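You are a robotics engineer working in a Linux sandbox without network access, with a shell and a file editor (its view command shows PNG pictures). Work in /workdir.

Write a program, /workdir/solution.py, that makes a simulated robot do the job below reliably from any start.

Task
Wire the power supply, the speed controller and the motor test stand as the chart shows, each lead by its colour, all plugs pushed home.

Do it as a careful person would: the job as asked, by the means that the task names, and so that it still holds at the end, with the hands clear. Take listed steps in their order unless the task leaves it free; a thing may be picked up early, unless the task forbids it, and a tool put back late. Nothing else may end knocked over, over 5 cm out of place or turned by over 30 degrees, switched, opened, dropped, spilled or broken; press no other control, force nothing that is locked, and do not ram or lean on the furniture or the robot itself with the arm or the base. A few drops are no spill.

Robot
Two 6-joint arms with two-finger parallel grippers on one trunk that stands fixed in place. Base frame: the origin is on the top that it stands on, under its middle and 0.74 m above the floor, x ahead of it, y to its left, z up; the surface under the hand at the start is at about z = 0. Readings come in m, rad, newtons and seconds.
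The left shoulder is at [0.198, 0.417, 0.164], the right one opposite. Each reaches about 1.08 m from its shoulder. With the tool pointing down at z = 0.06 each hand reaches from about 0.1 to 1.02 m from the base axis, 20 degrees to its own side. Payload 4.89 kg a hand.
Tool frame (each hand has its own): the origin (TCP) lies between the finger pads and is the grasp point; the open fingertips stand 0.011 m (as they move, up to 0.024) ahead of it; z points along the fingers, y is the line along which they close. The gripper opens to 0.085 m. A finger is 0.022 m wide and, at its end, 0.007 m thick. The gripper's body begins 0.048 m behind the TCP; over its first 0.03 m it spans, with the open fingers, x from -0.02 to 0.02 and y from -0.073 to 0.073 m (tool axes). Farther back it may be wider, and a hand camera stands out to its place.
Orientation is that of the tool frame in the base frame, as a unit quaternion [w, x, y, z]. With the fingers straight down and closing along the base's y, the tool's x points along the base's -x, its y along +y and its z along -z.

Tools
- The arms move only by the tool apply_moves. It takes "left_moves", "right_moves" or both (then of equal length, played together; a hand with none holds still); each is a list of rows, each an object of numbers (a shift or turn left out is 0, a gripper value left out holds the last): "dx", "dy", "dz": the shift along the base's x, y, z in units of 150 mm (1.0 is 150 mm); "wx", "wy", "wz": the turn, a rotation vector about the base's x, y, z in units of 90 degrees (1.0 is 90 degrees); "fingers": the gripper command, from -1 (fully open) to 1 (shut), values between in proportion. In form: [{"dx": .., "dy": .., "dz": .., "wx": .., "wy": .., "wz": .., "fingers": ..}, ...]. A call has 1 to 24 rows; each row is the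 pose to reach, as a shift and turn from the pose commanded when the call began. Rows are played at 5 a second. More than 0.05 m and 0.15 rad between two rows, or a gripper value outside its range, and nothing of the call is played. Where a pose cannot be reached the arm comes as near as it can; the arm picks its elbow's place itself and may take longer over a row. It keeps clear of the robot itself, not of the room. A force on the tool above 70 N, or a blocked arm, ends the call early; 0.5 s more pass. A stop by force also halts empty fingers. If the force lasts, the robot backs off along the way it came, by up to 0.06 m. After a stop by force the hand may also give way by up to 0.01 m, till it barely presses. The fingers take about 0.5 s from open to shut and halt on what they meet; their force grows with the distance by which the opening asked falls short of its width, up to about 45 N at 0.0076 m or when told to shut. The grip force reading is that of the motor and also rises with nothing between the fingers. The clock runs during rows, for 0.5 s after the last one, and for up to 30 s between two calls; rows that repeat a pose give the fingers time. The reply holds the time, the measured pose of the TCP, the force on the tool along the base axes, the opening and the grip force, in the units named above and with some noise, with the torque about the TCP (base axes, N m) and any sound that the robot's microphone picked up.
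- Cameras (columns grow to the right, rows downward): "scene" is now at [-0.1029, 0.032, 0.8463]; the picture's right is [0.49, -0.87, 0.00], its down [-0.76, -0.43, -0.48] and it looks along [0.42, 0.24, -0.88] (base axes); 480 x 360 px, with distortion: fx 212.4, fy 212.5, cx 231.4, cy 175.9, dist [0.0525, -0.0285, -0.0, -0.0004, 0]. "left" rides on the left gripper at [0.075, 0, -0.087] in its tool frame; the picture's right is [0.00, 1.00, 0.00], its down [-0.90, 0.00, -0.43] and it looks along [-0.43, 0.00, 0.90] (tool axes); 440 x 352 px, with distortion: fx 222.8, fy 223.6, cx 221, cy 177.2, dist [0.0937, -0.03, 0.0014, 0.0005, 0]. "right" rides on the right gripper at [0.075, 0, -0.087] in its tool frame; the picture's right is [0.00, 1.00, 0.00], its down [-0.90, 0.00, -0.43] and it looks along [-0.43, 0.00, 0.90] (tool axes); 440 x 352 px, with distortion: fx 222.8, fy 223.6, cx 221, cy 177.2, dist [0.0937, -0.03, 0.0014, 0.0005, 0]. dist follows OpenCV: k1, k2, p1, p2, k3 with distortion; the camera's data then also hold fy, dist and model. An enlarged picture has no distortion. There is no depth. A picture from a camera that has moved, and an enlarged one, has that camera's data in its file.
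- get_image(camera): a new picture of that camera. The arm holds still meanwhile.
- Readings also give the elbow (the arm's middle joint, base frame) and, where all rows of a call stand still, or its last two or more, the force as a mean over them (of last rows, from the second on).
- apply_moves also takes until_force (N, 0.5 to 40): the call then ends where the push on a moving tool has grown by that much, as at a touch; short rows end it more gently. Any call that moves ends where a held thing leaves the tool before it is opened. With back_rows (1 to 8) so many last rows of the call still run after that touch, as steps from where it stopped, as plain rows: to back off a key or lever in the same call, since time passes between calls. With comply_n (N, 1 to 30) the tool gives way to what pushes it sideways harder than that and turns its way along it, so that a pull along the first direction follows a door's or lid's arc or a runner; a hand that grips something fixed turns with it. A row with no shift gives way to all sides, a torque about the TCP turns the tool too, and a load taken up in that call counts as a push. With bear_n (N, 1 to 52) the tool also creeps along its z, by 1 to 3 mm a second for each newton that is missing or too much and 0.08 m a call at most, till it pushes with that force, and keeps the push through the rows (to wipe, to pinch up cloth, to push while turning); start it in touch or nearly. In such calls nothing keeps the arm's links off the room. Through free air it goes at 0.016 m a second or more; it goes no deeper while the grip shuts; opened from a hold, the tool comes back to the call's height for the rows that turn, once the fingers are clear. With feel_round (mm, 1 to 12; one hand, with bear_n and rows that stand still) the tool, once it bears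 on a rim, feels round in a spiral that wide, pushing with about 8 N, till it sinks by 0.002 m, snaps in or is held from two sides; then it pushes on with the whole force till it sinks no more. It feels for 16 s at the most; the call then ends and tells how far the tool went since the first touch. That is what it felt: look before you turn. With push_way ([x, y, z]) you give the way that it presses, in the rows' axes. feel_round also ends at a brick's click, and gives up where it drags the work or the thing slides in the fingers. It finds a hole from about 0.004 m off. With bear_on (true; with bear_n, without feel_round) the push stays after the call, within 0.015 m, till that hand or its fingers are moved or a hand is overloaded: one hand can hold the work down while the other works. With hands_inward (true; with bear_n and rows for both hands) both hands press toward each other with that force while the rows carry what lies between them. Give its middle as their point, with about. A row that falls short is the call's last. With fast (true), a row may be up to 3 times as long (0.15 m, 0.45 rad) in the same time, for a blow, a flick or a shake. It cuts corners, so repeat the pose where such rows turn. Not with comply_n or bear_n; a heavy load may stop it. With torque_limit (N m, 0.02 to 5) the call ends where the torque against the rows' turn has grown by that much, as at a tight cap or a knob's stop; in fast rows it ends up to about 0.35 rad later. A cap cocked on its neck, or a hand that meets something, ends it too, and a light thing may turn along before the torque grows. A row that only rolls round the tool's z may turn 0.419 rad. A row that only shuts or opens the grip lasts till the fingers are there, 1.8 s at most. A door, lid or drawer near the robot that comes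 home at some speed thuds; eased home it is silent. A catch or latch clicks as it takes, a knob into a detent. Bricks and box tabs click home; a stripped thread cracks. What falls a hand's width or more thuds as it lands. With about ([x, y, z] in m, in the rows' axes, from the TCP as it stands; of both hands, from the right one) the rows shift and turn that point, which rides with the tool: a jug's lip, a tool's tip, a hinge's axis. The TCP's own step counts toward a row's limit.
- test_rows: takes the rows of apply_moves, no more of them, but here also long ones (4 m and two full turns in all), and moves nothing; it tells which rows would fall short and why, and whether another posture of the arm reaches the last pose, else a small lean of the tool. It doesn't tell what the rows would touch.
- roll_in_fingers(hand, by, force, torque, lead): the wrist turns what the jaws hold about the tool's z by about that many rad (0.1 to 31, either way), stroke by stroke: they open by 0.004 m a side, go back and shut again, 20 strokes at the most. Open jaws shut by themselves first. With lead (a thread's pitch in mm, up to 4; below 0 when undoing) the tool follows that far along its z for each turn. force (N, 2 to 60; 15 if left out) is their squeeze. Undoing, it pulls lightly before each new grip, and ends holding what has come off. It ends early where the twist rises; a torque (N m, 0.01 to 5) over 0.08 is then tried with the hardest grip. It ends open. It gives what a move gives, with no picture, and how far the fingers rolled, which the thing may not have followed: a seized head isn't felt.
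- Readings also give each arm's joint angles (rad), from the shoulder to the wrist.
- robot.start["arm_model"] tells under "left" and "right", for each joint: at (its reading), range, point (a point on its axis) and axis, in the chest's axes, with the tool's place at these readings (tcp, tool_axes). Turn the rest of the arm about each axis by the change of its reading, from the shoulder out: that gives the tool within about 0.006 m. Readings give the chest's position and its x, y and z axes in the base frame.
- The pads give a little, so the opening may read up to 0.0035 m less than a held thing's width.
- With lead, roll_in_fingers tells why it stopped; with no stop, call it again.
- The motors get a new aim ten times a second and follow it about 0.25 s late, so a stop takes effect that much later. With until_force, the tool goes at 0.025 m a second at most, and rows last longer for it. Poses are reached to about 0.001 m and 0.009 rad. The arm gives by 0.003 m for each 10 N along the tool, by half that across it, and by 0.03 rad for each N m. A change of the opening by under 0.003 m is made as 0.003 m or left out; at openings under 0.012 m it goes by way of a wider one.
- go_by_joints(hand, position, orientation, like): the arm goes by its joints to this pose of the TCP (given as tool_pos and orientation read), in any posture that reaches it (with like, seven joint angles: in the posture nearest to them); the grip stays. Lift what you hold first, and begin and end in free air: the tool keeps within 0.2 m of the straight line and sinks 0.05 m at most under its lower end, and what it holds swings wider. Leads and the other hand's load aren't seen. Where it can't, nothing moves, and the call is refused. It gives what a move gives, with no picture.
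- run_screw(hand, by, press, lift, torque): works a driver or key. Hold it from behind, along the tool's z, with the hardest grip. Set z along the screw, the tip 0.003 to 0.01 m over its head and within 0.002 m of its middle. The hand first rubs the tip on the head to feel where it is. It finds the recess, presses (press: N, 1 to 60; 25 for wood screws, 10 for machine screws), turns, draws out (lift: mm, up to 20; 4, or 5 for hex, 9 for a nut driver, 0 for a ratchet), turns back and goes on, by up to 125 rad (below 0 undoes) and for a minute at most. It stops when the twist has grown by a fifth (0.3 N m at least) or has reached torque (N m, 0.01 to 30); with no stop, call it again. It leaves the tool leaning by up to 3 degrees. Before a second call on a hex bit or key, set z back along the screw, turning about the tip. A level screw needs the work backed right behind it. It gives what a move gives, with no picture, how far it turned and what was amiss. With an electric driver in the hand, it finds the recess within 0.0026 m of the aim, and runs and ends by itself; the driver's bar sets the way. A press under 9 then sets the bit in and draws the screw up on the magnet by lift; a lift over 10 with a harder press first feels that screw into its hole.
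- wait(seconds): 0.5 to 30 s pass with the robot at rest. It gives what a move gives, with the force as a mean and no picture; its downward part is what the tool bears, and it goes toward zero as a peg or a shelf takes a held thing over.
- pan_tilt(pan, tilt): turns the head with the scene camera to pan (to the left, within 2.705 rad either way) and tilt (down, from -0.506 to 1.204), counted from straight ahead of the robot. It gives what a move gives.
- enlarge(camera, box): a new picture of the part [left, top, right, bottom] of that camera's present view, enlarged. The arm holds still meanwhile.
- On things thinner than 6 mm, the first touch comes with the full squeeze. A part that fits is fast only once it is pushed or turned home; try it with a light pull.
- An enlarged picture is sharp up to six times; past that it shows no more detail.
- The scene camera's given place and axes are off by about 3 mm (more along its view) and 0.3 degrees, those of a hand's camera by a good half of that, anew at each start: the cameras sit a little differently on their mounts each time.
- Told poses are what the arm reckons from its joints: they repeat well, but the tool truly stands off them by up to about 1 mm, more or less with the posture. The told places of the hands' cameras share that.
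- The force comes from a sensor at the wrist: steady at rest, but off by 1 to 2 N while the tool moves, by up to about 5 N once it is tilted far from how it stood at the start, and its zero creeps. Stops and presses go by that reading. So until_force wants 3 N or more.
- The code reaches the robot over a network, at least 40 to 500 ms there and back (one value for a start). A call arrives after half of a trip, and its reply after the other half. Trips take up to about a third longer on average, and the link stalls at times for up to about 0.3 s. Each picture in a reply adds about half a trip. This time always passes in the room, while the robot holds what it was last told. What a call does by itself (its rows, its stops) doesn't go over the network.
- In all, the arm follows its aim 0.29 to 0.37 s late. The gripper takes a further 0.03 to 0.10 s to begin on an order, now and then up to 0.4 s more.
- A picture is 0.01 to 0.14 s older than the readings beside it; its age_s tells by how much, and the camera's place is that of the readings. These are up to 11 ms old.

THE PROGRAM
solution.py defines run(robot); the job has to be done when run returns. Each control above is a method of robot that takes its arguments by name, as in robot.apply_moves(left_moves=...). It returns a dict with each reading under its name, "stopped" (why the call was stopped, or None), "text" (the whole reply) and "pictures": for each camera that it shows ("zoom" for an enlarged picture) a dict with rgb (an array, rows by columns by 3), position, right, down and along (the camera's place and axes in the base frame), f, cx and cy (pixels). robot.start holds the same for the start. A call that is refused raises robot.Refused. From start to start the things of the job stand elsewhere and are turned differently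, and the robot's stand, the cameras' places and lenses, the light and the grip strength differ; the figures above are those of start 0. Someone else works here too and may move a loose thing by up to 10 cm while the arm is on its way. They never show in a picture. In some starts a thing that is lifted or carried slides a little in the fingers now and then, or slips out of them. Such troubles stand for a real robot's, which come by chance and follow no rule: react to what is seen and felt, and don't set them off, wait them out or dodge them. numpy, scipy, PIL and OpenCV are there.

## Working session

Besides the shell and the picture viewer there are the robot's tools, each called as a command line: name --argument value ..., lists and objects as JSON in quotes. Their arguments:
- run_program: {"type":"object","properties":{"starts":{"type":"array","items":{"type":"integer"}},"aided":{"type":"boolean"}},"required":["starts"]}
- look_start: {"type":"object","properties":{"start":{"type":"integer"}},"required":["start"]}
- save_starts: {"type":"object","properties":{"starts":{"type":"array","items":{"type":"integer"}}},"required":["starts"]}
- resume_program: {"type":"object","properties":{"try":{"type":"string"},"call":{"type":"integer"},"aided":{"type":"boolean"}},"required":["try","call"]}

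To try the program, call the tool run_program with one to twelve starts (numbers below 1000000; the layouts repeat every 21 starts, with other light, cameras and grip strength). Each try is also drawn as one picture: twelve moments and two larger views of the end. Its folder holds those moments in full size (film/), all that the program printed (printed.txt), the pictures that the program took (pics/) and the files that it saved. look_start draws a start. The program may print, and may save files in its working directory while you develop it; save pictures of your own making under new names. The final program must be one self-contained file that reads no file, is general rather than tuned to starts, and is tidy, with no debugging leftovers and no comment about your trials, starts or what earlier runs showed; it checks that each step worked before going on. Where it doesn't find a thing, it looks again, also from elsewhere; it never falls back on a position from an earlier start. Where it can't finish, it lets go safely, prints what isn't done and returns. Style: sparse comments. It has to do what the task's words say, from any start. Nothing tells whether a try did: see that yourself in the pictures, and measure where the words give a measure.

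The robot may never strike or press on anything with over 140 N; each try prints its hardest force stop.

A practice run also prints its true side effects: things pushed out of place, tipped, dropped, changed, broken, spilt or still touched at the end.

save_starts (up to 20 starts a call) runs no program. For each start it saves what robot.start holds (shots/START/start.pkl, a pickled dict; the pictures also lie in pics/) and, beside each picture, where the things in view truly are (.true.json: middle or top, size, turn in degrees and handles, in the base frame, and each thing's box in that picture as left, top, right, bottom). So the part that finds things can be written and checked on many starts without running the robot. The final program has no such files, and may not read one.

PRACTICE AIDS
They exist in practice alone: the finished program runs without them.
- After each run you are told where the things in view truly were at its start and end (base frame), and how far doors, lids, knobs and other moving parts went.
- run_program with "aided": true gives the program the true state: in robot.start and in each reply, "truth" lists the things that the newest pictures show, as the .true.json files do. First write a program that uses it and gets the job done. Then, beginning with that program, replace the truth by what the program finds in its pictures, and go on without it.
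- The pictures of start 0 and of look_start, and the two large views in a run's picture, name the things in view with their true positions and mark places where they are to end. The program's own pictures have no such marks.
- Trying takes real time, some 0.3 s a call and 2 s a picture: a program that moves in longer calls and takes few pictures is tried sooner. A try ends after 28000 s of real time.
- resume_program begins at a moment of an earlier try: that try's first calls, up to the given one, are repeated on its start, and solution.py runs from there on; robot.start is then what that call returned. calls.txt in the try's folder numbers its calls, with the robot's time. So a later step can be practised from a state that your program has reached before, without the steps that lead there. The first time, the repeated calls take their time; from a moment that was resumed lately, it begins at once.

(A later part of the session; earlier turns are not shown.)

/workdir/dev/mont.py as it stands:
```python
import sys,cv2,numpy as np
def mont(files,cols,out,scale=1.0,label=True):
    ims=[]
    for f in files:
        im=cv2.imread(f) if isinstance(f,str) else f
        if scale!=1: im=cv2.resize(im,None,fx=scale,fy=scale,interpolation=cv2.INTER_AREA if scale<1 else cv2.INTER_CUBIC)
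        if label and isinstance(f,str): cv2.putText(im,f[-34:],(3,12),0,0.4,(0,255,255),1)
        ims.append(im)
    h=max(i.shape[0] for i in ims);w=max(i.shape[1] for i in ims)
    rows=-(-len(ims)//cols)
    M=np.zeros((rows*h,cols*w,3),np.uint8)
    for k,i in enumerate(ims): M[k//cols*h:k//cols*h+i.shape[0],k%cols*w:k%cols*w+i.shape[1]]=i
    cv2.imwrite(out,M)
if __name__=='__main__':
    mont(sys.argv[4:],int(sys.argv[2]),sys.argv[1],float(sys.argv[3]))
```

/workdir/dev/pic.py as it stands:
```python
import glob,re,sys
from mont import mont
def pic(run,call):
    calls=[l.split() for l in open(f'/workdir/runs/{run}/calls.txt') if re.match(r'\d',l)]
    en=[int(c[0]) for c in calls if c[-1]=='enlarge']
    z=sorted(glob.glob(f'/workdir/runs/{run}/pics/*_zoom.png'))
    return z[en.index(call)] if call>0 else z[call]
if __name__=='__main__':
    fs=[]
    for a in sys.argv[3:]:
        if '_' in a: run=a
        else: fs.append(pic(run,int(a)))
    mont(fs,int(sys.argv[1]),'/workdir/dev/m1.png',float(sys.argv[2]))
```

View /workdir/dev/m1.png

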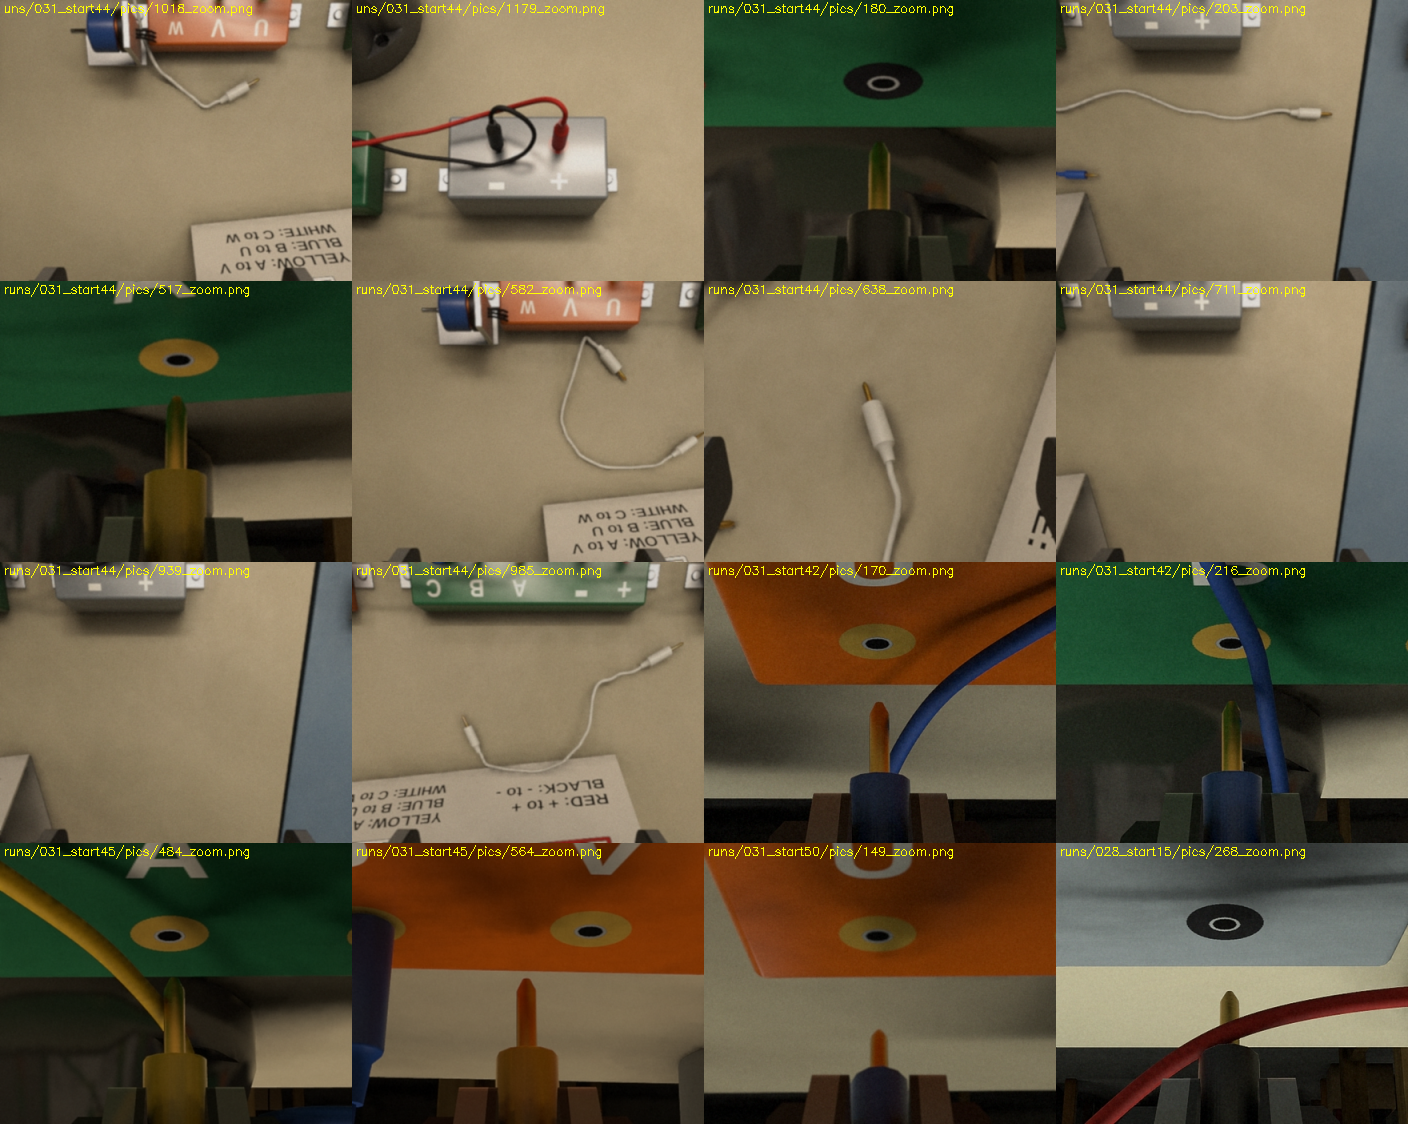

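```bash
cd /workdir/dev && sed -i "s#z=sorted(glob.glob(f'/workdir/runs/{run}/pics/\*_zoom.png'))#z=sorted(glob.glob(f'/workdir/runs/{run}/pics/*_zoom.png'),key=lambda f:int(f.split('/')[-1].split('_')[0]))#" pic.py && python3 pic.py 4 0.8 031_start44 104 259 289 314 348 587 659 746 804 993 1075 -2
```

```text
(no output)
```

View /workdir/dev/m1.png

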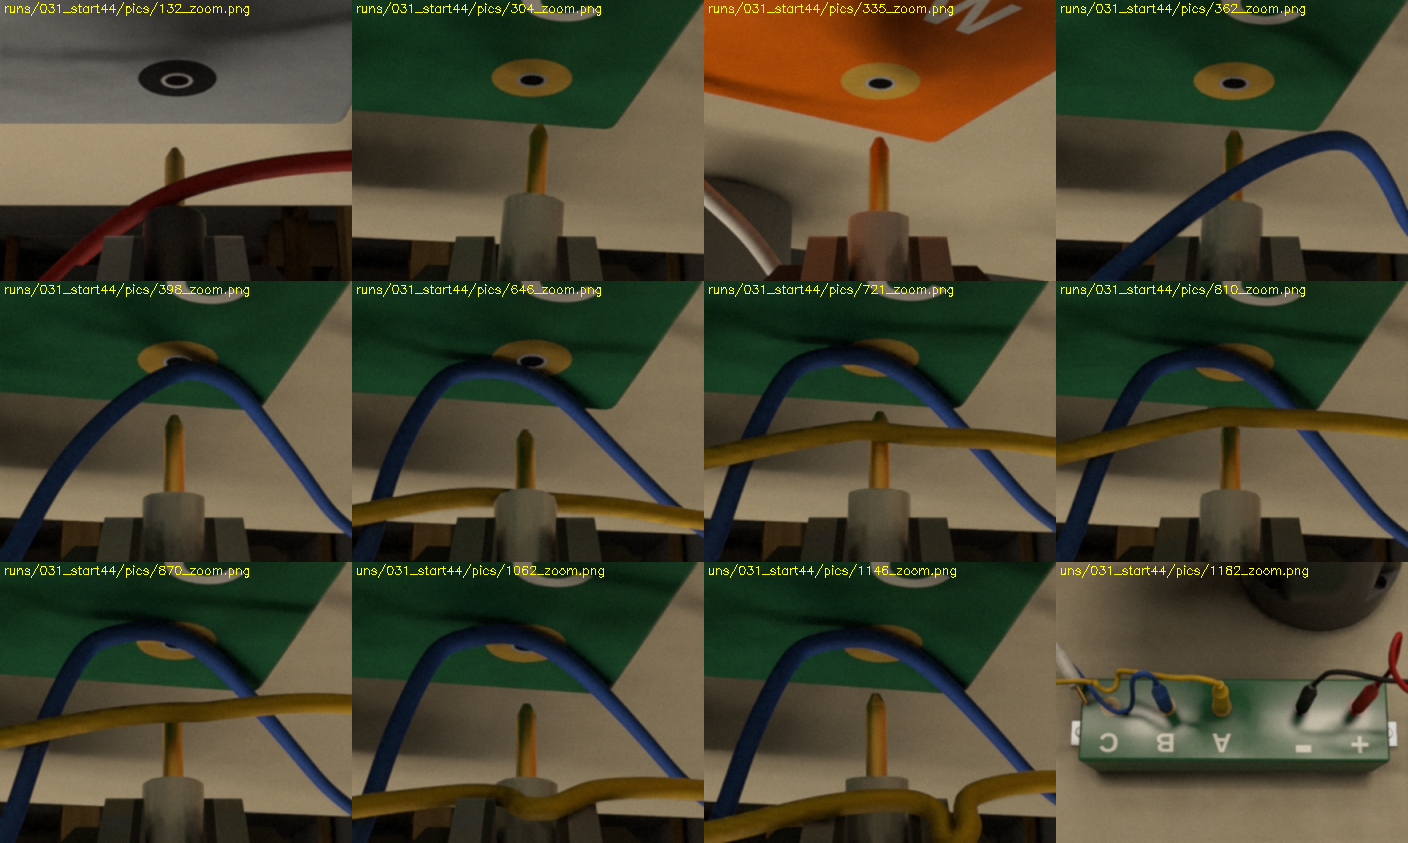

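```bash
cd /workdir/dev && sed -n '/^38[0-9] /,/^39[3] /p' ../runs/031_start42/log.txt | cut -c1-170 | tail -22; echo; sed -n '/^49[5-9] /,/^510 /p' ../runs/031_start45/log.txt | cut -c1-170; echo; grep -B14 "SETBACK no room to take" ../runs/031_start45/log.txt | grep -v STATE | cut -c1-170 | head -32;  grep -B14 "SETBACK no room to take" ../runs/031_start50/log.txt | grep -v STATE | cut -c1-170 | head -16; grep -B8 "SETBACK no room to take" ../runs/031_start60/log.txt ../runs/031_start44/log.txt -h| grep -v STATE | cut -c1-170
```

```text
380 look_from<survey mv14 6s t963.6 p[0.4064 0.1193 0.3066] 180/5 j6 0.40 F[-0.8 -0.4 -1.1] T[ 0.06 -0.09  0.01] w0.0852 g0  
381 survey<wire_next enlarge 1s 
382 look_from<survey mv10 5s t966.9 p[0.4071 0.439  0.3068] 180/5 j6 -0.42 F[-0.5 -0.7 -1.2] T[ 0.09 -0.06  0.02] w0.0852 g0  
383 survey<wire_next enlarge 1s 
384 look_from<survey mv11 9s t970.2 p[0.408  0.7591 0.3069] 180/5 j6 -1.01 F[-0.5 -0.4 -1. ] T[ 0.05 -0.07  0.03] w0.0852 g0  
385 survey<wire_next enlarge 2s 
      yellow [0.3007 0.3227] 82 1.62 [0.15]
      yellow [ 0.299  -0.0493] 270 1.57 [0.9]
CHOSE yellow (0.15, array([0.3007, 0.3227]), 0)
386 take<wire_next mv16 11s t974.8 p[0.2918 0.2643 0.1347] 82/45 j6 -0.91 F[-0.2 -2.9 -1.7] T[ 0.4  -0.01  0.07] w0.0852 g0  
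387 look_close<take enlarge 1s 
      close [0.2995 0.3211 0.006 ] 82.0 1.79 off [-0.0012 -0.0017] (0.21, array([82., 45.]))
388 close_on<take mv3 4s t976.5 p[0.2953 0.2913 0.0604] 82/45 j6 -0.98 F[-0.4 -3.  -1.3] T[0.39 0.01 0.07] w0.0244 g0  
389 close_on<take mv5 8s t978.3 p[0.2956 0.2924 0.0253] 82/45 j6 -0.98 F[-0.6 -2.6 -0.6] T[0.34 0.03 0.09] w0.0244 g1  
390 close_on<take mv5 13s t980.5 p[0.2955 0.2921 0.026 ] 82/45 j6 -0.97 F[-1.2 -2.   3.1] T[0.36 0.06 0.11] w0.0120 g39  
LANDING 0.52 A [0.3554 0.6248 0.006 ] 50.654631272137124 -29.999999999999996
391 first_end<wire_next mv21 27s t985.2 p[0.3046 0.302  0.1743] 84/42 j6 -1.06 F[-12.8   2.4 -18.1] T[0.02 0.08 0.3 ] w0.0120 g39 stopped in row 9 (left hand): the force 
SETBACK the arm was held up: stopped in row 9 (left hand): the force on the tool passed its limit at 116 N (the readings are from after the stop); the commanded pose is n
392 let_go<work mv5 9s t987.0 p[0.2968 0.3034 0.1908] 85/41 j6 -1.05 F[-29.5  -0.1 -52. ] T[-0.46  0.06  0.52] w0.0120 g39  stops so far: 1, the hardest at 116 N
393 let_go<work mv9 14s t989.9 p[0.3413 0.3073 0.0564] 89/46 j6 -0.96 F[-16.3 -15.6   4.4] T[0.15 0.35 0.18] w0.0120 g39  stops so far: 1, the hardest at 116 N

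495 survey<wire_next enlarge 1s 
      yellow [0.4126 0.3824] 312 1.68 [0.2]
CHOSE yellow (0.2, array([0.4126, 0.3824]), 349)
496 take<second_end mv19 12s t1162.2 p[0.3799 0.4312 0.1352] 300/45 j6 0.84 F[1.1 3.7 0.5] T[-0.35  0.22 -0.26] w0.0852 g0  
497 look_close<take enlarge 1s 
      close [0.4133 0.3832 0.006 ] 309.0 1.8 off [0.0007 0.0008] (0.1, array([304.,  45.]))
498 close_on<take mv3 8s t1164.0 p[0.3955 0.4069 0.0602] 303/45 j6 1.00 F[0.9 4.7 1.6] T[-0.34  0.26 -0.32] w0.0244 g0  
499 close_on<take mv5 10s t1165.9 p[0.3958 0.4064 0.0245] 304/45 j6 1.01 F[1.1 4.1 0.9] T[-0.37  0.25 -0.32] w0.0244 g0  
500 close_on<take mv5 43s t1173.4 p[0.3957 0.4066 0.0246] 304/45 j6 1.01 F[1.2 4.  1. ] T[-0.36  0.26 -0.33] w0.0120 g39  
501 second_end<wire_next mv2 8s t1174.7 p[0.3956 0.4066 0.0544] 304/45 j6 1.01 F[1.2 4.  0.1] T[-0.42  0.22 -0.34] w0.0120 g39  
STATE2 501 {'row': [0.22558, 0.38896, -0.00017], 'chart': [0.4647, 0.2996, -0.1511], 'wiring': {'black': (1, 3), 'red': (0, 2), 'blue': (5, 7), 'white': (6, 9), 'yellow':
502 second_end<wire_next mv21 27s t1179.8 p[0.3611 0.3129 0.1402] 189/-6 j6 0.07 F[ 0.3  1.2 -0.8] T[-0.19  0.05 -0.01] w0.0116 g38  
503 second_end<wire_next mv21 27s t1184.8 p[0.3142 0.1917 0.1403] 56/-33 j6 -2.30 F[-0.9  0.3  0.9] T[ 0.15 -0.1   0.12] w0.0116 g39  
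504 second_end<wire_next mv21 49s t1189.9 p[0.2409 0.1265 0.0926] 0/-46 j6 -2.83 F[-6.7 41.6 -0.1] T[ 0.9  -0.3   0.05] w0.0116 g37  
505 sight<enter enlarge 2s 
      held [ 1.6 -0.3  5.6 -1.9] 0.87 ring [-0.   1.3  2.1] 0.71
506 enter<seat mv5 23s t1192.7 p[0.2419 0.1198 0.0875] 1/-41 j6 -2.80 F[-9.5 61.5  0.3] T[ 0.99 -0.32  0.39] w0.0116 g37  
507 enter<seat mv5 19s t1194.5 p[0.2421 0.1192 0.085 ] 0/-42 j6 -2.80 F[-9.7 62.4  8.5] T[ 1.03 -0.1   0.37] w0.0116 g38  
      tip [-1.3  5.3  0.1] depth 0.0
508 enter<seat mv5 19s t1195.9 p[0.2409 0.1268 0.0901] 1/-44 j6 -2.82 F[-5.7 35.9 -0.6] T[ 0.84 -0.25  0.03] w0.0116 g37 stopped in row 4 (left hand): the force on the to
SETBACK the arm was held up: stopped in row 4 (left hand): the force on the tool passed its limit at 74 N (the readings are from after the stop); the commanded pose is no
509 let_go<work mv5 19s t1197.8 p[0.2398 0.1288 0.1185] 0/-43 j6 -2.84 F[-6.2 37.6 -5.7] T[ 0.8  -0.23  0.08] w0.0116 g38  stops so far: 1, the hardest at 74 N
510 let_go<work mv24 40s t1203.6 p[0.3098 0.192  0.1302] 154/8 j6 -0.09 F[-0.6 -1.5 -0.3] T[ 0.19 -0.12 -0.01] w0.0116 g39  stops so far: 1, the hardest at 74 N

242 look_from<survey mv22 8s t576.9 p[0.4074 0.0692 0.3065] 180/5 j6 0.49 F[-0.3 -0.9 -0.3] T[ 0.11 -0.06  0.01] w0.0852 g0  
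243 survey<wire_next enlarge 1s 
244 look_from<survey mv10 5s t580.1 p[0.408  0.3885 0.3065] 180/5 j6 -0.29 F[-0.1 -1.3  0.1] T[ 0.16 -0.04  0.  ] w0.0852 g0  
245 survey<wire_next enlarge 1s 
246 look_from<survey mv11 10s t583.6 p[0.4074 0.7094 0.3068] 180/5 j6 -0.95 F[-0.1 -1.3 -0.3] T[ 0.17 -0.05  0.  ] w0.0852 g0  
247 survey<wire_next enlarge 2s 
      black [0.2912 0.7596] 102 1.35 [0.93]
      black [0.2922 0.3992] 269 1.22 []
      yellow [0.2996 0.3206] 90 1.66 [0.67]
      yellow [ 0.3058 -0.0479] 271 1.62 []
CHOSE yellow (0.67, array([0.2996, 0.3206]), 23)
248 take<wire_next mv15 12s t588.4 p[0.3148 0.2643 0.1354] 113/45 j6 -0.54 F[-1.2 -3.8 -1.5] T[ 0.52 -0.16 -0.28] w0.0852 g0  
249 look_close<take enlarge 1s 
      close [0.2969 0.3196 0.006 ] 92.0 1.79 off [-0.0026 -0.001 ] None
SETBACK no room to take the yellow plug
--
310 look_from<survey mv14 14s t726.8 p[0.3369 0.6696 0.2488] 270/-7 j6 0.51 F[-0.2 -0.5  0. ] T[ 0.05 -0.05 -0.02] w0.0852 g0  
311 look_from<survey mv14 14s t730.4 p[0.4079 0.7087 0.3064] 180/5 j6 -0.95 F[-0.7 -0.6  0.2] T[ 0.07 -0.13  0.  ] w0.0852 g0  
312 survey<wire_next enlarge 1s 
313 look_from<survey mv10 7s t733.6 p[0.4077 0.3891 0.3066] 180/5 j6 -0.28 F[-0.8  0.1 -0.2] T[-0.02 -0.11  0.01] w0.0852 g0  
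314 survey<wire_next enlarge 1s 
315 look_from<survey mv11 5s t737.0 p[0.4074 0.069  0.3069] 180/5 j6 0.50 F[-0.7 -0.1 -0.1] T[-0.01 -0.12  0.02] w0.0852 g0  
316 survey<wire_next enlarge 1s 
      yellow [0.2996 0.3206] 91 1.67 [0.66]
      yellow [ 0.3058 -0.0479] 272 1.63 []
CHOSE yellow (0.66, array([0.2996, 0.3206]), 23)
317 take<wire_next mv13 6s t741.2 p[0.3156 0.2642 0.1352] 114/45 j6 -0.54 F[-0.9 -4.  -0.8] T[ 0.47 -0.19 -0.26] w0.0852 g0  
318 look_close<take enlarge 1s 
      close [0.2972 0.3196 0.006 ] 90.0 1.79 off [-0.0023 -0.001 ] None
SETBACK no room to take the yellow plug
319 let_go<work mv5 3s t743.4 p[0.3155 0.2642 0.1652] 114/45 j6 -0.53 F[-1.1 -3.8 -1.3] T[ 0.49 -0.16 -0.29] w0.0241 g0  
320 look_from<survey mv13 5s t746.9 p[0.4078 0.0697 0.3066] 180/5 j6 0.49 F[-0.8 -0.3  0.6] T[ 0.03 -0.15  0.02] w0.0848 g0  
299 look_from<survey mv14 7s t722.3 p[ 0.3365 -0.256   0.233 ] 90/-8 j6 -0.60 F[-1.6  0.9  0.1] T[-0.14 -0.24  0.01] w0.0853 g0  
300 look_from<survey mv14 6s t725.9 p[ 0.4073 -0.2794  0.3064] 180/5 j6 0.92 F[-0.5  0.5 -0.1] T[-0.1  -0.07  0.01] w0.0853 g0  
301 survey<wire_next enlarge 1s 
302 look_from<survey mv11 6s t729.2 p[0.4065 0.0408 0.3069] 180/5 j6 0.54 F[-0.6  0.6 -0.9] T[-0.1  -0.11  0.02] w0.0853 g0  
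303 survey<wire_next enlarge 1s 
304 look_from<survey mv11 5s t732.7 p[0.4063 0.3611 0.3067] 180/5 j6 -0.21 F[-0.3  0.4  0.6] T[-0.06 -0.1   0.02] w0.0853 g0  
305 survey<wire_next enlarge 1s 
      black [0.3008 0.0786] 271 1.57 [0.75]
      black [0.2963 0.4441] 91 1.57 [0.96]
CHOSE black (0.75, array([0.3008, 0.0786]), 331)
306 take<wire_next mv12 8s t736.5 p[0.3193 0.1338 0.135 ] 242/45 j6 0.94 F[-4.1  1.2  0.5] T[-0.07 -0.46  0.41] w0.0853 g0  
307 look_close<take enlarge 1s 
      close [0.2989 0.0771 0.006 ] 270.0 1.7 off [-0.0018 -0.0014] None
SETBACK no room to take the black plug
308 let_go<work mv5 5s t738.7 p[0.3188 0.1335 0.165 ] 242/45 j6 0.94 F[-3.3  1.4  0.9] T[-0.07 -0.41  0.32] w0.0235 g0  
309 look_from<survey mv12 7s t741.9 p[0.4066 0.3608 0.3073] 180/5 j6 -0.21 F[-0.4  0.7 -0.3] T[-0.11 -0.08 -0.01] w0.0853 g0  
231 take<second_end mv21 8s t552.0 p[0.3141 0.3891 0.1475] 210/13 j6 0.07 F[ 1.1  0.2 -0.5] T[-0.06  0.17 -0.02] w0.0853 g0  
232 take<second_end mv20 8s t556.8 p[0.3602 0.4499 0.135 ] 76/45 j6 -1.89 F[ 0.2 -0.2  0.3] T[ 0.   -0.02  0.03] w0.0853 g0  
233 look_close<take enlarge 1s 
      close [0.3043 0.5475 0.006 ] 233.0 1.45 off [-0.0808  0.0457] (0.7, array([233.,  45.]))
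234 take<second_end mv23 14s t562.7 p[0.3404 0.5947 0.1345] 233/45 j6 -0.02 F[ 0.8 -0.1  0.6] T[ 0.06  0.08 -0.07] w0.0853 g0  
235 look_close<take enlarge 2s 
      close [0.3272 0.5749 0.006 ] 57.0 1.79 off [0.0229 0.0273] None
SETBACK no room to take the yellow plug
--
269 push<shove mv5 12s t664.5 p[0.2341 0.2409 0.0887] 10/-20 j6 -2.86 F[-7.4  2.4 26.8] T[-0.1   0.24 -0.03] w0.0068 g34  
      shoved 3.0 True
270 leave<seat mv2 11s t666.4 p[0.2342 0.241  0.0886] 10/-21 j6 -2.86 F[-0.9  0.5  0. ] T[-0.07 -0.12  0.  ] w0.0239 g0  
271 leave<seat mv6 12s t671.0 p[0.2647 0.2463 0.165 ] 10/-20 j6 -2.89 F[-1.   0.5 -0.3] T[-0.09 -0.09  0.  ] w0.0239 g0  
272 take<second_end mv14 7s t674.6 p[0.3385 0.3765 0.1351] 71/45 j6 -1.64 F[ 0.6 -1.1 -0.3] T[0.06 0.06 0.1 ] w0.0853 g0  
273 look_close<take enlarge 1s 
      close [0.3204 0.4665 0.006 ] 46.0 1.58 off [-0.0447  0.0371] None
SETBACK no room to take the white plug
```

```bash
cd /workdir/dev && python3 pic.py 3 1 031_start42 383 387 $(grep "survey<" ../runs/031_start42/log.txt | awk '$1>393{print $1}' | sed -n 2p) 031_start45 493 497 505 249 031_start60 233 031_start44 273
```

```text
(no output)
```

View /workdir/dev/m1.png

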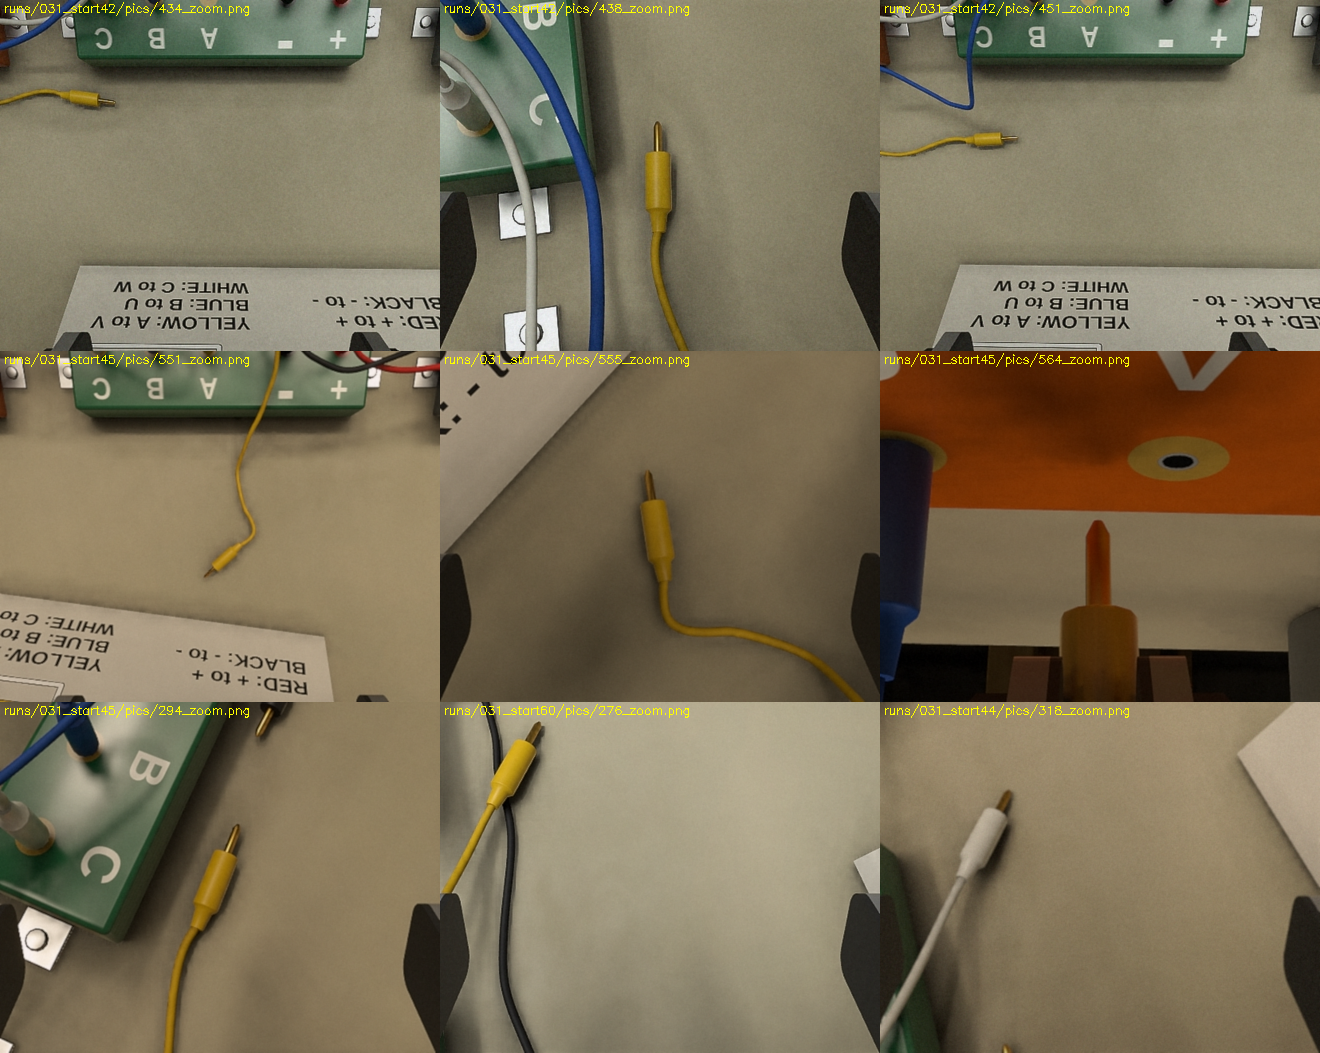

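```bash
cd /workdir/dev; ls; wc -l parts/*; cat parts/a_head.py parts/b_view.py
```

```text
_state.py
base0.py
base1.py
build.py
cache.pkl
cam.py
chart.py
col.py
geo.py
hook.py
lay.py
m1.png
m2.png
mkcache.py
mkx.py
mont.py
off.py
p1.py
p2.py
parts
parts_v1
parts_v2
parts_v3
parts_v4
parts_v5
patch.py
pic.py
t3.py
t4.py
t_arm.py
t_cords.py
t_dbg.py
t_far.py
t_hold.py
t_mount.py
t_p2.py
t_pinch.py
t_plan.py
t_plug.py
t_row.py
t_stand.py
x1.py
x2.py
x3.py
x4.py
x5.py
x6.py
x7.py
x8.py
x9.py
   75 parts/a_head.py
  280 parts/b_view.py
  247 parts/c_arm.py
  678 parts/d_job.py
 1280 total
"""Wires the power supply, the speed controller and the motor stand as the chart shows.

A pose is (x, y, z, bearing, pitch) of the left hand: pitch 0 has the fingers straight down, and a
positive pitch swings them toward the bearing. A lying plug is taken at +45 degrees, its pin along
the bearing, so that the pin points straight down at -45 degrees.
"""
from collections import namedtuple
from itertools import chain, islice, product

import cv2
import numpy as np
from scipy.optimize import linear_sum_assignment
from scipy.spatial.transform import Rotation

rad = np.radians
UP = np.array([0., 0., 1.])

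SOCKETS = ('supply +', 'supply -', 'controller +', 'controller -', 'A', 'B', 'C', 'U', 'V', 'W')
UNITS = ((0, 1), (2, 3, 4, 5, 6), (7, 8, 9))
# The bench set's build, from the middle of the controller's line of sockets.
SOCKET_AT = np.array([[0, y, .06 if y > .2 else .035]
                      for y in (.29, .24, .1, .055, -.01, -.055, -.1, -.23, -.275, -.32)])
HOUSINGS = ((0, (-.025, .2, 0), (.045, .33, .06)),
            (1, (-.025, -.125, 0), (.045, .125, .035)),
            (2, (-.025, -.35, 0), (.045, -.2, .035)),
            (2, (.024, -.366, 0), (.062, -.355, .1)),
            (2, (.024, -.412, .06), (.062, -.36, .1)),
            (2, (.02, -.42, 0), (.066, -.355, .008)))
CHART_WIDTH, CHART_LENGTH, CHART_LEAN = .42, .303, rad(30)
CHART_DOTS = np.array([(u, .186) for u in (.174, .145, .064, .038, 0, -.026, -.0525, -.1275, -.1535, -.18)])
# Log colour against white paper: lightness, red over green, green over blue.
INKS = {'black': (-1.5, 0, 0), 'red': (-.9, 1.2, 0), 'blue': (-.8, -.6, -.6),
        'white': (0, 0, 0), 'yellow': (-.5, .2, 1.3)}

PIN, BARREL, RELIEF, RADIUS, CORD = .016, .026, .01, .006, .3

Plug = namedtuple('Plug', 'colour front bearing score')


def toward(angle):
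    angle = np.asarray(angle, float)
    return np.stack([np.cos(angle), np.sin(angle), 0 * angle], -1)


def wrap(angle):
    return (angle + np.pi) % (2 * np.pi) - np.pi


def ramp(value, zero, one):
    return np.clip((value - zero) / (one - zero), 0, 1)


def grid(*axes):
    return np.stack(np.meshgrid(*axes, indexing='ij'), -1)


def place(frames, points):
    """Points (..., 3) given in upright frames (x, y, turn), for every frame."""
    frames = np.asarray(frames, float)
    x, y, turn = (frames[..., k].reshape(frames.shape[:-1] + (1,) * (points.ndim - 1)) for k in range(3))
    c, s = np.cos(turn), np.sin(turn)
    return np.stack([x + c * points[..., 0] - s * points[..., 1],
                     y + s * points[..., 0] + c * points[..., 1], points[..., 2] + 0 * x], -1)


def within(frame, points):
    """Base-frame points as seen from an upright frame."""
    return place((0, 0, -frame[2]), points - [frame[0], frame[1], 0])


def on_chart(spots):
    spots = np.asarray(spots, float)
    return np.stack([spots[..., 1] * np.sin(CHART_LEAN), spots[..., 0], spots[..., 1] * np.cos(CHART_LEAN)], -1)


# ---------------------------------------------------------------- seeing

class View:
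    """A hand camera's picture in log colour, with what the fingers cover marked as hidden."""

    def __init__(self, picture, opening=.085):
        self.eye = np.array(picture['position'], float)
        self.axes = np.array([picture[k] for k in ('right', 'down', 'along')], float)
        self.focal = np.array([picture['f'], picture.get('fy') or picture['f']])
        self.centre = np.array([picture['cx'], picture['cy']])
        self.lens = picture['dist'][:2] if picture.get('dist') is not None else (0, 0)
        red, green, blue = np.log(np.asarray(picture['rgb'], np.float32) + 4).transpose(2, 0, 1)
        self.colour = np.dstack([(red + green + blue) / 3, red - green, green - blue])
        down, across = ((grid(*map(np.arange, red.shape)) - self.centre[::-1]) / self.focal[::-1]).transpose(2, 0, 1)
        between = (np.abs(across) < 4 * opening - .05) & (down < .55)
        self.seen = np.float32((down < .12) | between)

    def pixel(self, points):
        local = (points - self.eye) @ self.axes.T
        flat = local[..., :2] / np.maximum(local[..., 2:], 1e-3)
        r2 = np.minimum((flat ** 2).sum(-1, keepdims=True), 2)
        return flat * (1 + self.lens[0] * r2 + self.lens[1] * r2 ** 2) * self.focal + self.centre

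    def sample(self, image, points):
        return lookup(image, self.pixel(points))

    def hide(self, corners):
        pixels = np.clip(self.pixel(np.asarray(corners)), -1e4, 1e4)
        cv2.fillConvexPoly(self.seen, cv2.convexHull(np.int32(pixels.round())), 0)


def lookup(image, pixels):
    """Interpolated image values at (column, row) positions; 0 outside."""
    flat = np.float32(pixels).reshape(-1, 2)
    padded = np.resize(flat, (len(flat) // 1024 + 1, 1024, 2))
    values = cv2.remap(np.float32(image), padded, None, cv2.INTER_LINEAR)
    return values.reshape((-1,) + image.shape[2:])[:len(flat)].reshape(pixels.shape[:-1] + image.shape[2:])


def best_frame(score, start, spans, steps, rounds=3):
    """Coarse-to-fine search for the frame with the highest score."""
    spans, steps = np.array(spans, float), np.array(steps, float)
    for _ in range(rounds):
        frames = start + grid(*[np.arange(-(s // d), s // d + 1) * d for s, d in zip(spans + 1e-9, steps)])
        frames = frames.reshape(-1, len(spans))
        scores = np.concatenate([score(part) for part in np.array_split(frames, len(frames) // 2000 + 1)])
        start, spans, steps = frames[scores.argmax()], np.minimum(spans, steps * 4 / 3), steps / 3
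    return start, scores.max()


def find_mount(view, tool, axes):
    """How far the camera sits from where the view puts it, in the tool frame, by the open pads' outline."""
    edges = (((.011, .0435, .011), (.011, .0485, .011), (0, 0, 1)),
             ((.011, .0495, .009), (.011, .0495, .001), (0, 1, 0)),
             ((.009, .0425, .011), (-.009, .0425, .011), (0, -1, 0)),
             ((-.011, .0425, .008), (-.011, .0425, -.022), (0, -1, 0)))
    outline = np.concatenate([np.linspace([*a, *n], [*b, *n], 8) * [1, s, 1, 1, s, 1]
                              for a, b, n in edges for s in (-1, 1)])
    light = cv2.GaussianBlur(np.exp(view.colour[..., 0]), (0, 0), .6)

    def score(offsets):
        inside, outside = (view.sample(light, tool + (outline[:, :3] + s * outline[:, 3:] - offsets[:, None]) @ axes.T)
                           for s in (-.0005, .0005))
        return np.sqrt(np.maximum(outside - inside, 0)).mean(1)

    return best_frame(score, np.zeros(3), (.007,) * 3, (.001,) * 3)[0] - .0004


def find_blocks(view, blocks, lift, start, spans):
    """Fits a green and an orange rectangle (a0, a1, b0, b1) that `lift` sets into space."""
    shade = view.colour - np.median(view.colour[view.seen > 0], 0)
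    masks = [cv2.blur(m * view.seen, (3, 3)) for m in (
        ramp(shade[..., 1], -.08, -.2) * ramp(shade[..., 2], -.35, -.2),
        ramp(shade[..., 1], .15, .35) * ramp(shade[..., 2], -.1, 0))]
    shapes = []
    for a0, a1, b0, b1 in blocks:
        def frame(out):
            spots = grid(np.linspace(a0 - out, a1 + out, 7), np.linspace(b0 - out, b1 + out, 7))
            return lift(np.concatenate([spots[0], spots[-1], spots[1:-1, 0], spots[1:-1, -1]]))
        shapes.append((np.concatenate([frame(-.002), frame(-.01)]), np.concatenate([frame(.002), frame(.01)])))

    def score(frames):
        return sum(view.sample(mask, place(frames, inner)).mean(-1) - .7 * view.sample(mask, place(frames, outer)).mean(-1)
                   for mask, (inner, outer) in zip(masks, shapes)) / 2

    return best_frame(score, np.array(start), spans, (.012, .012, .08))


def find_row(view, y):
    frame, score = find_blocks(view, ((-.025, .045, -.125, .125), (-.025, .045, -.35, -.2)),
                               lambda s: np.c_[s, np.full(len(s), .035)], (.24, y, 0), (.1, .4, .16))
    return frame if score > .35 else None


def find_chart(view):
    frame, score = find_blocks(view, ((-.0665, .078, .174, .2525), (-.197, -.111, .174, .2525)),
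                               on_chart, (.49, view.eye[1], 0), (.14, .3, .4))
    return frame if score > .3 else None


def read_chart(view, chart):
    """The two sockets of each colour, from the terminal dots; None unless all ten are clear."""
    patch = grid([-.002, 0, .002], [-.002, 0, .002]).reshape(-1, 2)
    dots = place(chart, on_chart(CHART_DOTS[:, None] + patch))
    paper = place(chart, on_chart(grid(np.linspace(-.15, .15, 30), [.095, .165]).reshape(-1, 2)))
    if view.sample(view.seen, dots).min() < 1:
        return None
    shades = np.median(view.sample(view.colour, dots), 1) - np.median(view.sample(view.colour, paper), 0)
    misfit = np.linalg.norm((shades[:, None] - list(INKS.values())) * [.6, 1, 1], axis=-1)
    inks = linear_sum_assignment(np.repeat(misfit, 2, 1))[1] // 2
    if (inks != misfit.argmin(1)).any():
        return None
    return {colour: tuple(np.flatnonzero(inks == k)) for k, colour in enumerate(INKS)}


def find_rings(view, sockets):
    """Shifts a unit's sockets onto the round edges of their rings; None if they don't show."""
    rays = toward(np.linspace(0, 2 * np.pi, 24, endpoint=False))
    image = cv2.GaussianBlur(view.colour * np.float32([1, 1.5, 1.5]), (0, 0), .6)

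    def score(shifts):
        middles = (sockets + np.pad(shifts, ((0, 0), (0, 1)))[:, None])[:, :, None]
        step = view.sample(image, middles + .0072 * rays) - view.sample(image, middles + .0088 * rays)
        strength = np.linalg.norm(step.mean(2), axis=-1)
        evenness = strength / (np.linalg.norm(step, axis=-1).mean(2) + .03)
        return (np.sqrt(strength) * evenness).mean(1)

    if view.sample(view.seen, sockets[:, None] + .022 * rays).min() < 1:
        return None
    shift, best = best_frame(score, np.zeros(2), (.014, .014), (.001, .001))
    return sockets + [*shift, 0] if best > .17 else None


def find_ring(view, socket, across):
    """A socket's middle from a low view, which tells how high it is and how far across."""
    rays = toward(np.linspace(0, 2 * np.pi, 32, endpoint=False))
    image = cv2.GaussianBlur(view.colour, (0, 0), .8)

    def score(shifts):
        middles = (socket + shifts @ [across, UP])[:, None]
        total = 0
        for inner, outer, weight in ((.0074, .0086, .6), (.0017, .0027, .4)):
            step = view.sample(image, middles + inner * rays) - view.sample(image, middles + outer * rays)
            total += weight * np.sqrt(np.minimum(np.linalg.norm(step, axis=-1), .5)).mean(1)
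        return total

    shift, best = best_frame(score, np.zeros(2), (.008, .007), (.0004, .0002), 2)
    return socket + shift @ [across, UP], best


def find_held(view, tip, axes):
    """The tip and tilt of a held plug, fitted to its outline from where it should be.

    The rows of `axes` run along the pin, across it and toward the camera's side.
    """
    both = (-1, 1)
    outline = np.array([(0, s, .0008, 1, 0, 0) for s in np.linspace(-.0005, .0005, 4)]
                       + [(-a, s * (.0009 + .42 * a), 0, .4, s * .92, 0) for a in np.linspace(.0004, .0023, 5) for s in both]
                       + [(-a, s * .002, 0, 0, s, 0) for a in np.linspace(.004, .012, 5) for s in both]
                       + [(-PIN, s * .0056 * np.sin(a), .0056 * np.cos(a), 1, 0, 0)
                          for a in np.linspace(.1, 1, 5) for s in both])
    image = cv2.GaussianBlur(view.colour, (0, 0), 1)

    def posed(frames, points):
        tilt = Rotation.from_rotvec(np.pad(frames[:, 2:], ((0, 0), (1, 0)))).as_matrix()
        tilted = (points + [PIN, 0, 0]) @ tilt.transpose(0, 2, 1) - [PIN, 0, 0]
        return tip + (tilted + np.pad(frames[:, None, :2], ((0, 0), (0, 0), (0, 1)))) @ axes

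    def score(frames):
        inside, outside = (view.sample(image, posed(frames, outline[:, :3] + s * .0003 * outline[:, 3:])) for s in both)
        return np.sqrt(np.minimum(np.linalg.norm(inside - outside, axis=-1), .8)).mean(1)

    frame, best = best_frame(score, np.zeros(4), (.012, .004, .4, .12), (.0004, .0004, .08, .06))
    return posed(frame[None], np.zeros((1, 3)))[0, 0], frame, best


def plug_stands(view, socket):
    """Whether a barrel stands over a socket, by its contrast with the housing on both sides."""
    across = toward(np.arctan2(*(view.eye - socket)[1::-1]) + np.pi / 2)
    spots = socket + grid(np.linspace(.018, .026, 5), [-.0085, -.0045, .0045, .0085]) @ [UP, across]
    shades = view.sample(view.colour, spots)
    return np.median(np.linalg.norm(shades[:, 1:3] - shades[:, ::3], axis=-1).mean(1)) > .12


def lead_masks(shade):
    """How far each pixel has each lead's colour, from its log colour against the beige bench."""
    light, warm, sunny = np.moveaxis(shade, -1, 0)
    blue = ramp(sunny, -.3, -.55) * ramp(warm, -.15, -.3)
    plain = ramp(warm, .2, .1) * (1 - cv2.dilate(blue, np.ones((5, 5))))
    return {'red': ramp(warm, .3, .6) * ramp(sunny, .7, .4),
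            'yellow': ramp(sunny, .4, .8) * ramp(warm, .7, .45),
            'blue': blue,
            'black': plain * ramp(sunny + warm / 2 + .08 * light, -.02, -.11) * ramp(light, -.35, -.6),
            'white': plain * ramp(sunny + warm / 2, -.03, -.11) * ramp(light, -.4, -.15)}


class Bench:
    """A view spread out flat at the height of a lying plug, and the leads that it shows."""

    def __init__(self, view, low, high, cell):
        self.low, self.cell = np.array(low[:2], float), cell
        self.points = grid(np.arange(low[0], high[0], cell), np.arange(low[1], high[1], cell), [RADIUS])[:, :, 0]
        self.eye = view.eye
        self.seen = np.float32(view.sample(view.seen, self.points) > .99)
        colour = view.sample(view.colour, self.points)
        usual = np.median(colour[self.seen > 0], 0) if self.seen.any() else np.zeros(3)
        shade = np.float32(colour - usual) * self.seen[..., None]
        small = cv2.resize(shade, None, fx=cell / .003, fy=cell / .003, interpolation=cv2.INTER_AREA)
        ground = cv2.medianBlur(np.uint8(np.clip(small * 128 + 128, 0, 255)), 21) / np.float32(128) - 1
        shade -= cv2.resize(ground, shade.shape[1::-1]) * self.seen[..., None]
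        self.shade = cv2.GaussianBlur(shade, (0, 0), .8)
        self.masks = lead_masks(self.shade)

    def at(self, image, points):
        return lookup(image, ((points[..., :2] - self.low) / self.cell)[..., ::-1])

    def cord(self, colour):
        """Points, 2 mm apart, that lie on the lead of this colour."""
        every = round(.002 / self.cell)
        return self.points[::every, ::every][self.masks[colour][::every, ::every] > .6]

    def plugs(self, colour):
        mask = self.masks[colour]
        brass = ramp(self.shade[..., 2], .12, .32) * ramp(self.shade[..., 1], .5, .35)

        near = cv2.dilate(mask, np.ones((int(.011 / self.cell),) * 2))
        body = np.linspace(-BARREL + .001, -.001, 9)
        pin = strip(np.linspace(.002, PIN - .004, 5), [-.0008, .0008])
        parts = ((mask, strip(body, [-.0048, -.003, 0, .003, .0048]), 1),
                 (mask, strip(body, [-.009, -.0072, .0072, .009]), -.6),
                 (mask, strip([.001, .003, .006], [-.005, -.0035, .0035, .005]), -.5),
                 (mask, strip(-BARREL - np.array([.002, .005, .008]), [-.0025, .0025]), .25),
                 (near, strip([-BARREL - .022, -BARREL - .028], [0]), .15),
                 (near, strip([PIN + .009, PIN + .013], [0]), -.3),
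                 (brass, pin, .4))

        def score(frames):
            return sum(weight * self.at(image, place(frames, spots)).mean(-1) for image, spots, weight in parts)

        size = int(.009 / self.cell) | 1
        thick = cv2.blur(mask, (size, size))
        turns = np.arange(0, 2 * np.pi, rad(10))
        found = []
        for _ in range(8):
            spot = np.unravel_index(thick.argmax(), thick.shape)
            if thick[spot] < .55:
                break
            middle = self.points[spot]
            thick[np.linalg.norm(self.points - middle, axis=-1) < .015] = 0
            starts = np.concatenate([np.c_[(middle + d * toward(turns) + s * toward(turns + np.pi / 2))[:, :2], turns]
                                     for d in np.arange(.002, .03, .003) for s in (-.002, 0, .002)])
            scores = score(starts)
            facing = np.cos(starts[:, 2] - starts[scores.argmax(), 2]) > 0
            for way in (facing, ~facing):
                frame, fit = best_frame(score, starts[way][scores[way].argmax()],
                                        (.003, .003, .12), (.001, .001, .04), 2)
                whole = self.at(self.seen, place(frame, strip([-BARREL - .005, .006], [0]))).min() > .9
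                if whole and fit > 1.05 and self.at(brass, place(frame, pin)).mean() > .3:
                    front, ahead = np.r_[frame[:2], RADIUS], toward(frame[2])
                    overhang = .004 * ((front - self.eye) @ ahead) / self.eye[2]
                    found.append(Plug(colour, front - overhang * ahead, frame[2], fit))
        return distinct(found)


def strip(along, across):
    return grid(along, across, [RADIUS]).reshape(-1, 3)


def middle_of(plug):
    return plug.front - BARREL / 2 * toward(plug.bearing)


def distinct(plugs):
    kept = []
    for plug in sorted(plugs, key=lambda p: -p.score):
        if all(np.linalg.norm(middle_of(plug) - middle_of(other)) > .028 for other in kept):
            kept.append(plug)
    return kept
```

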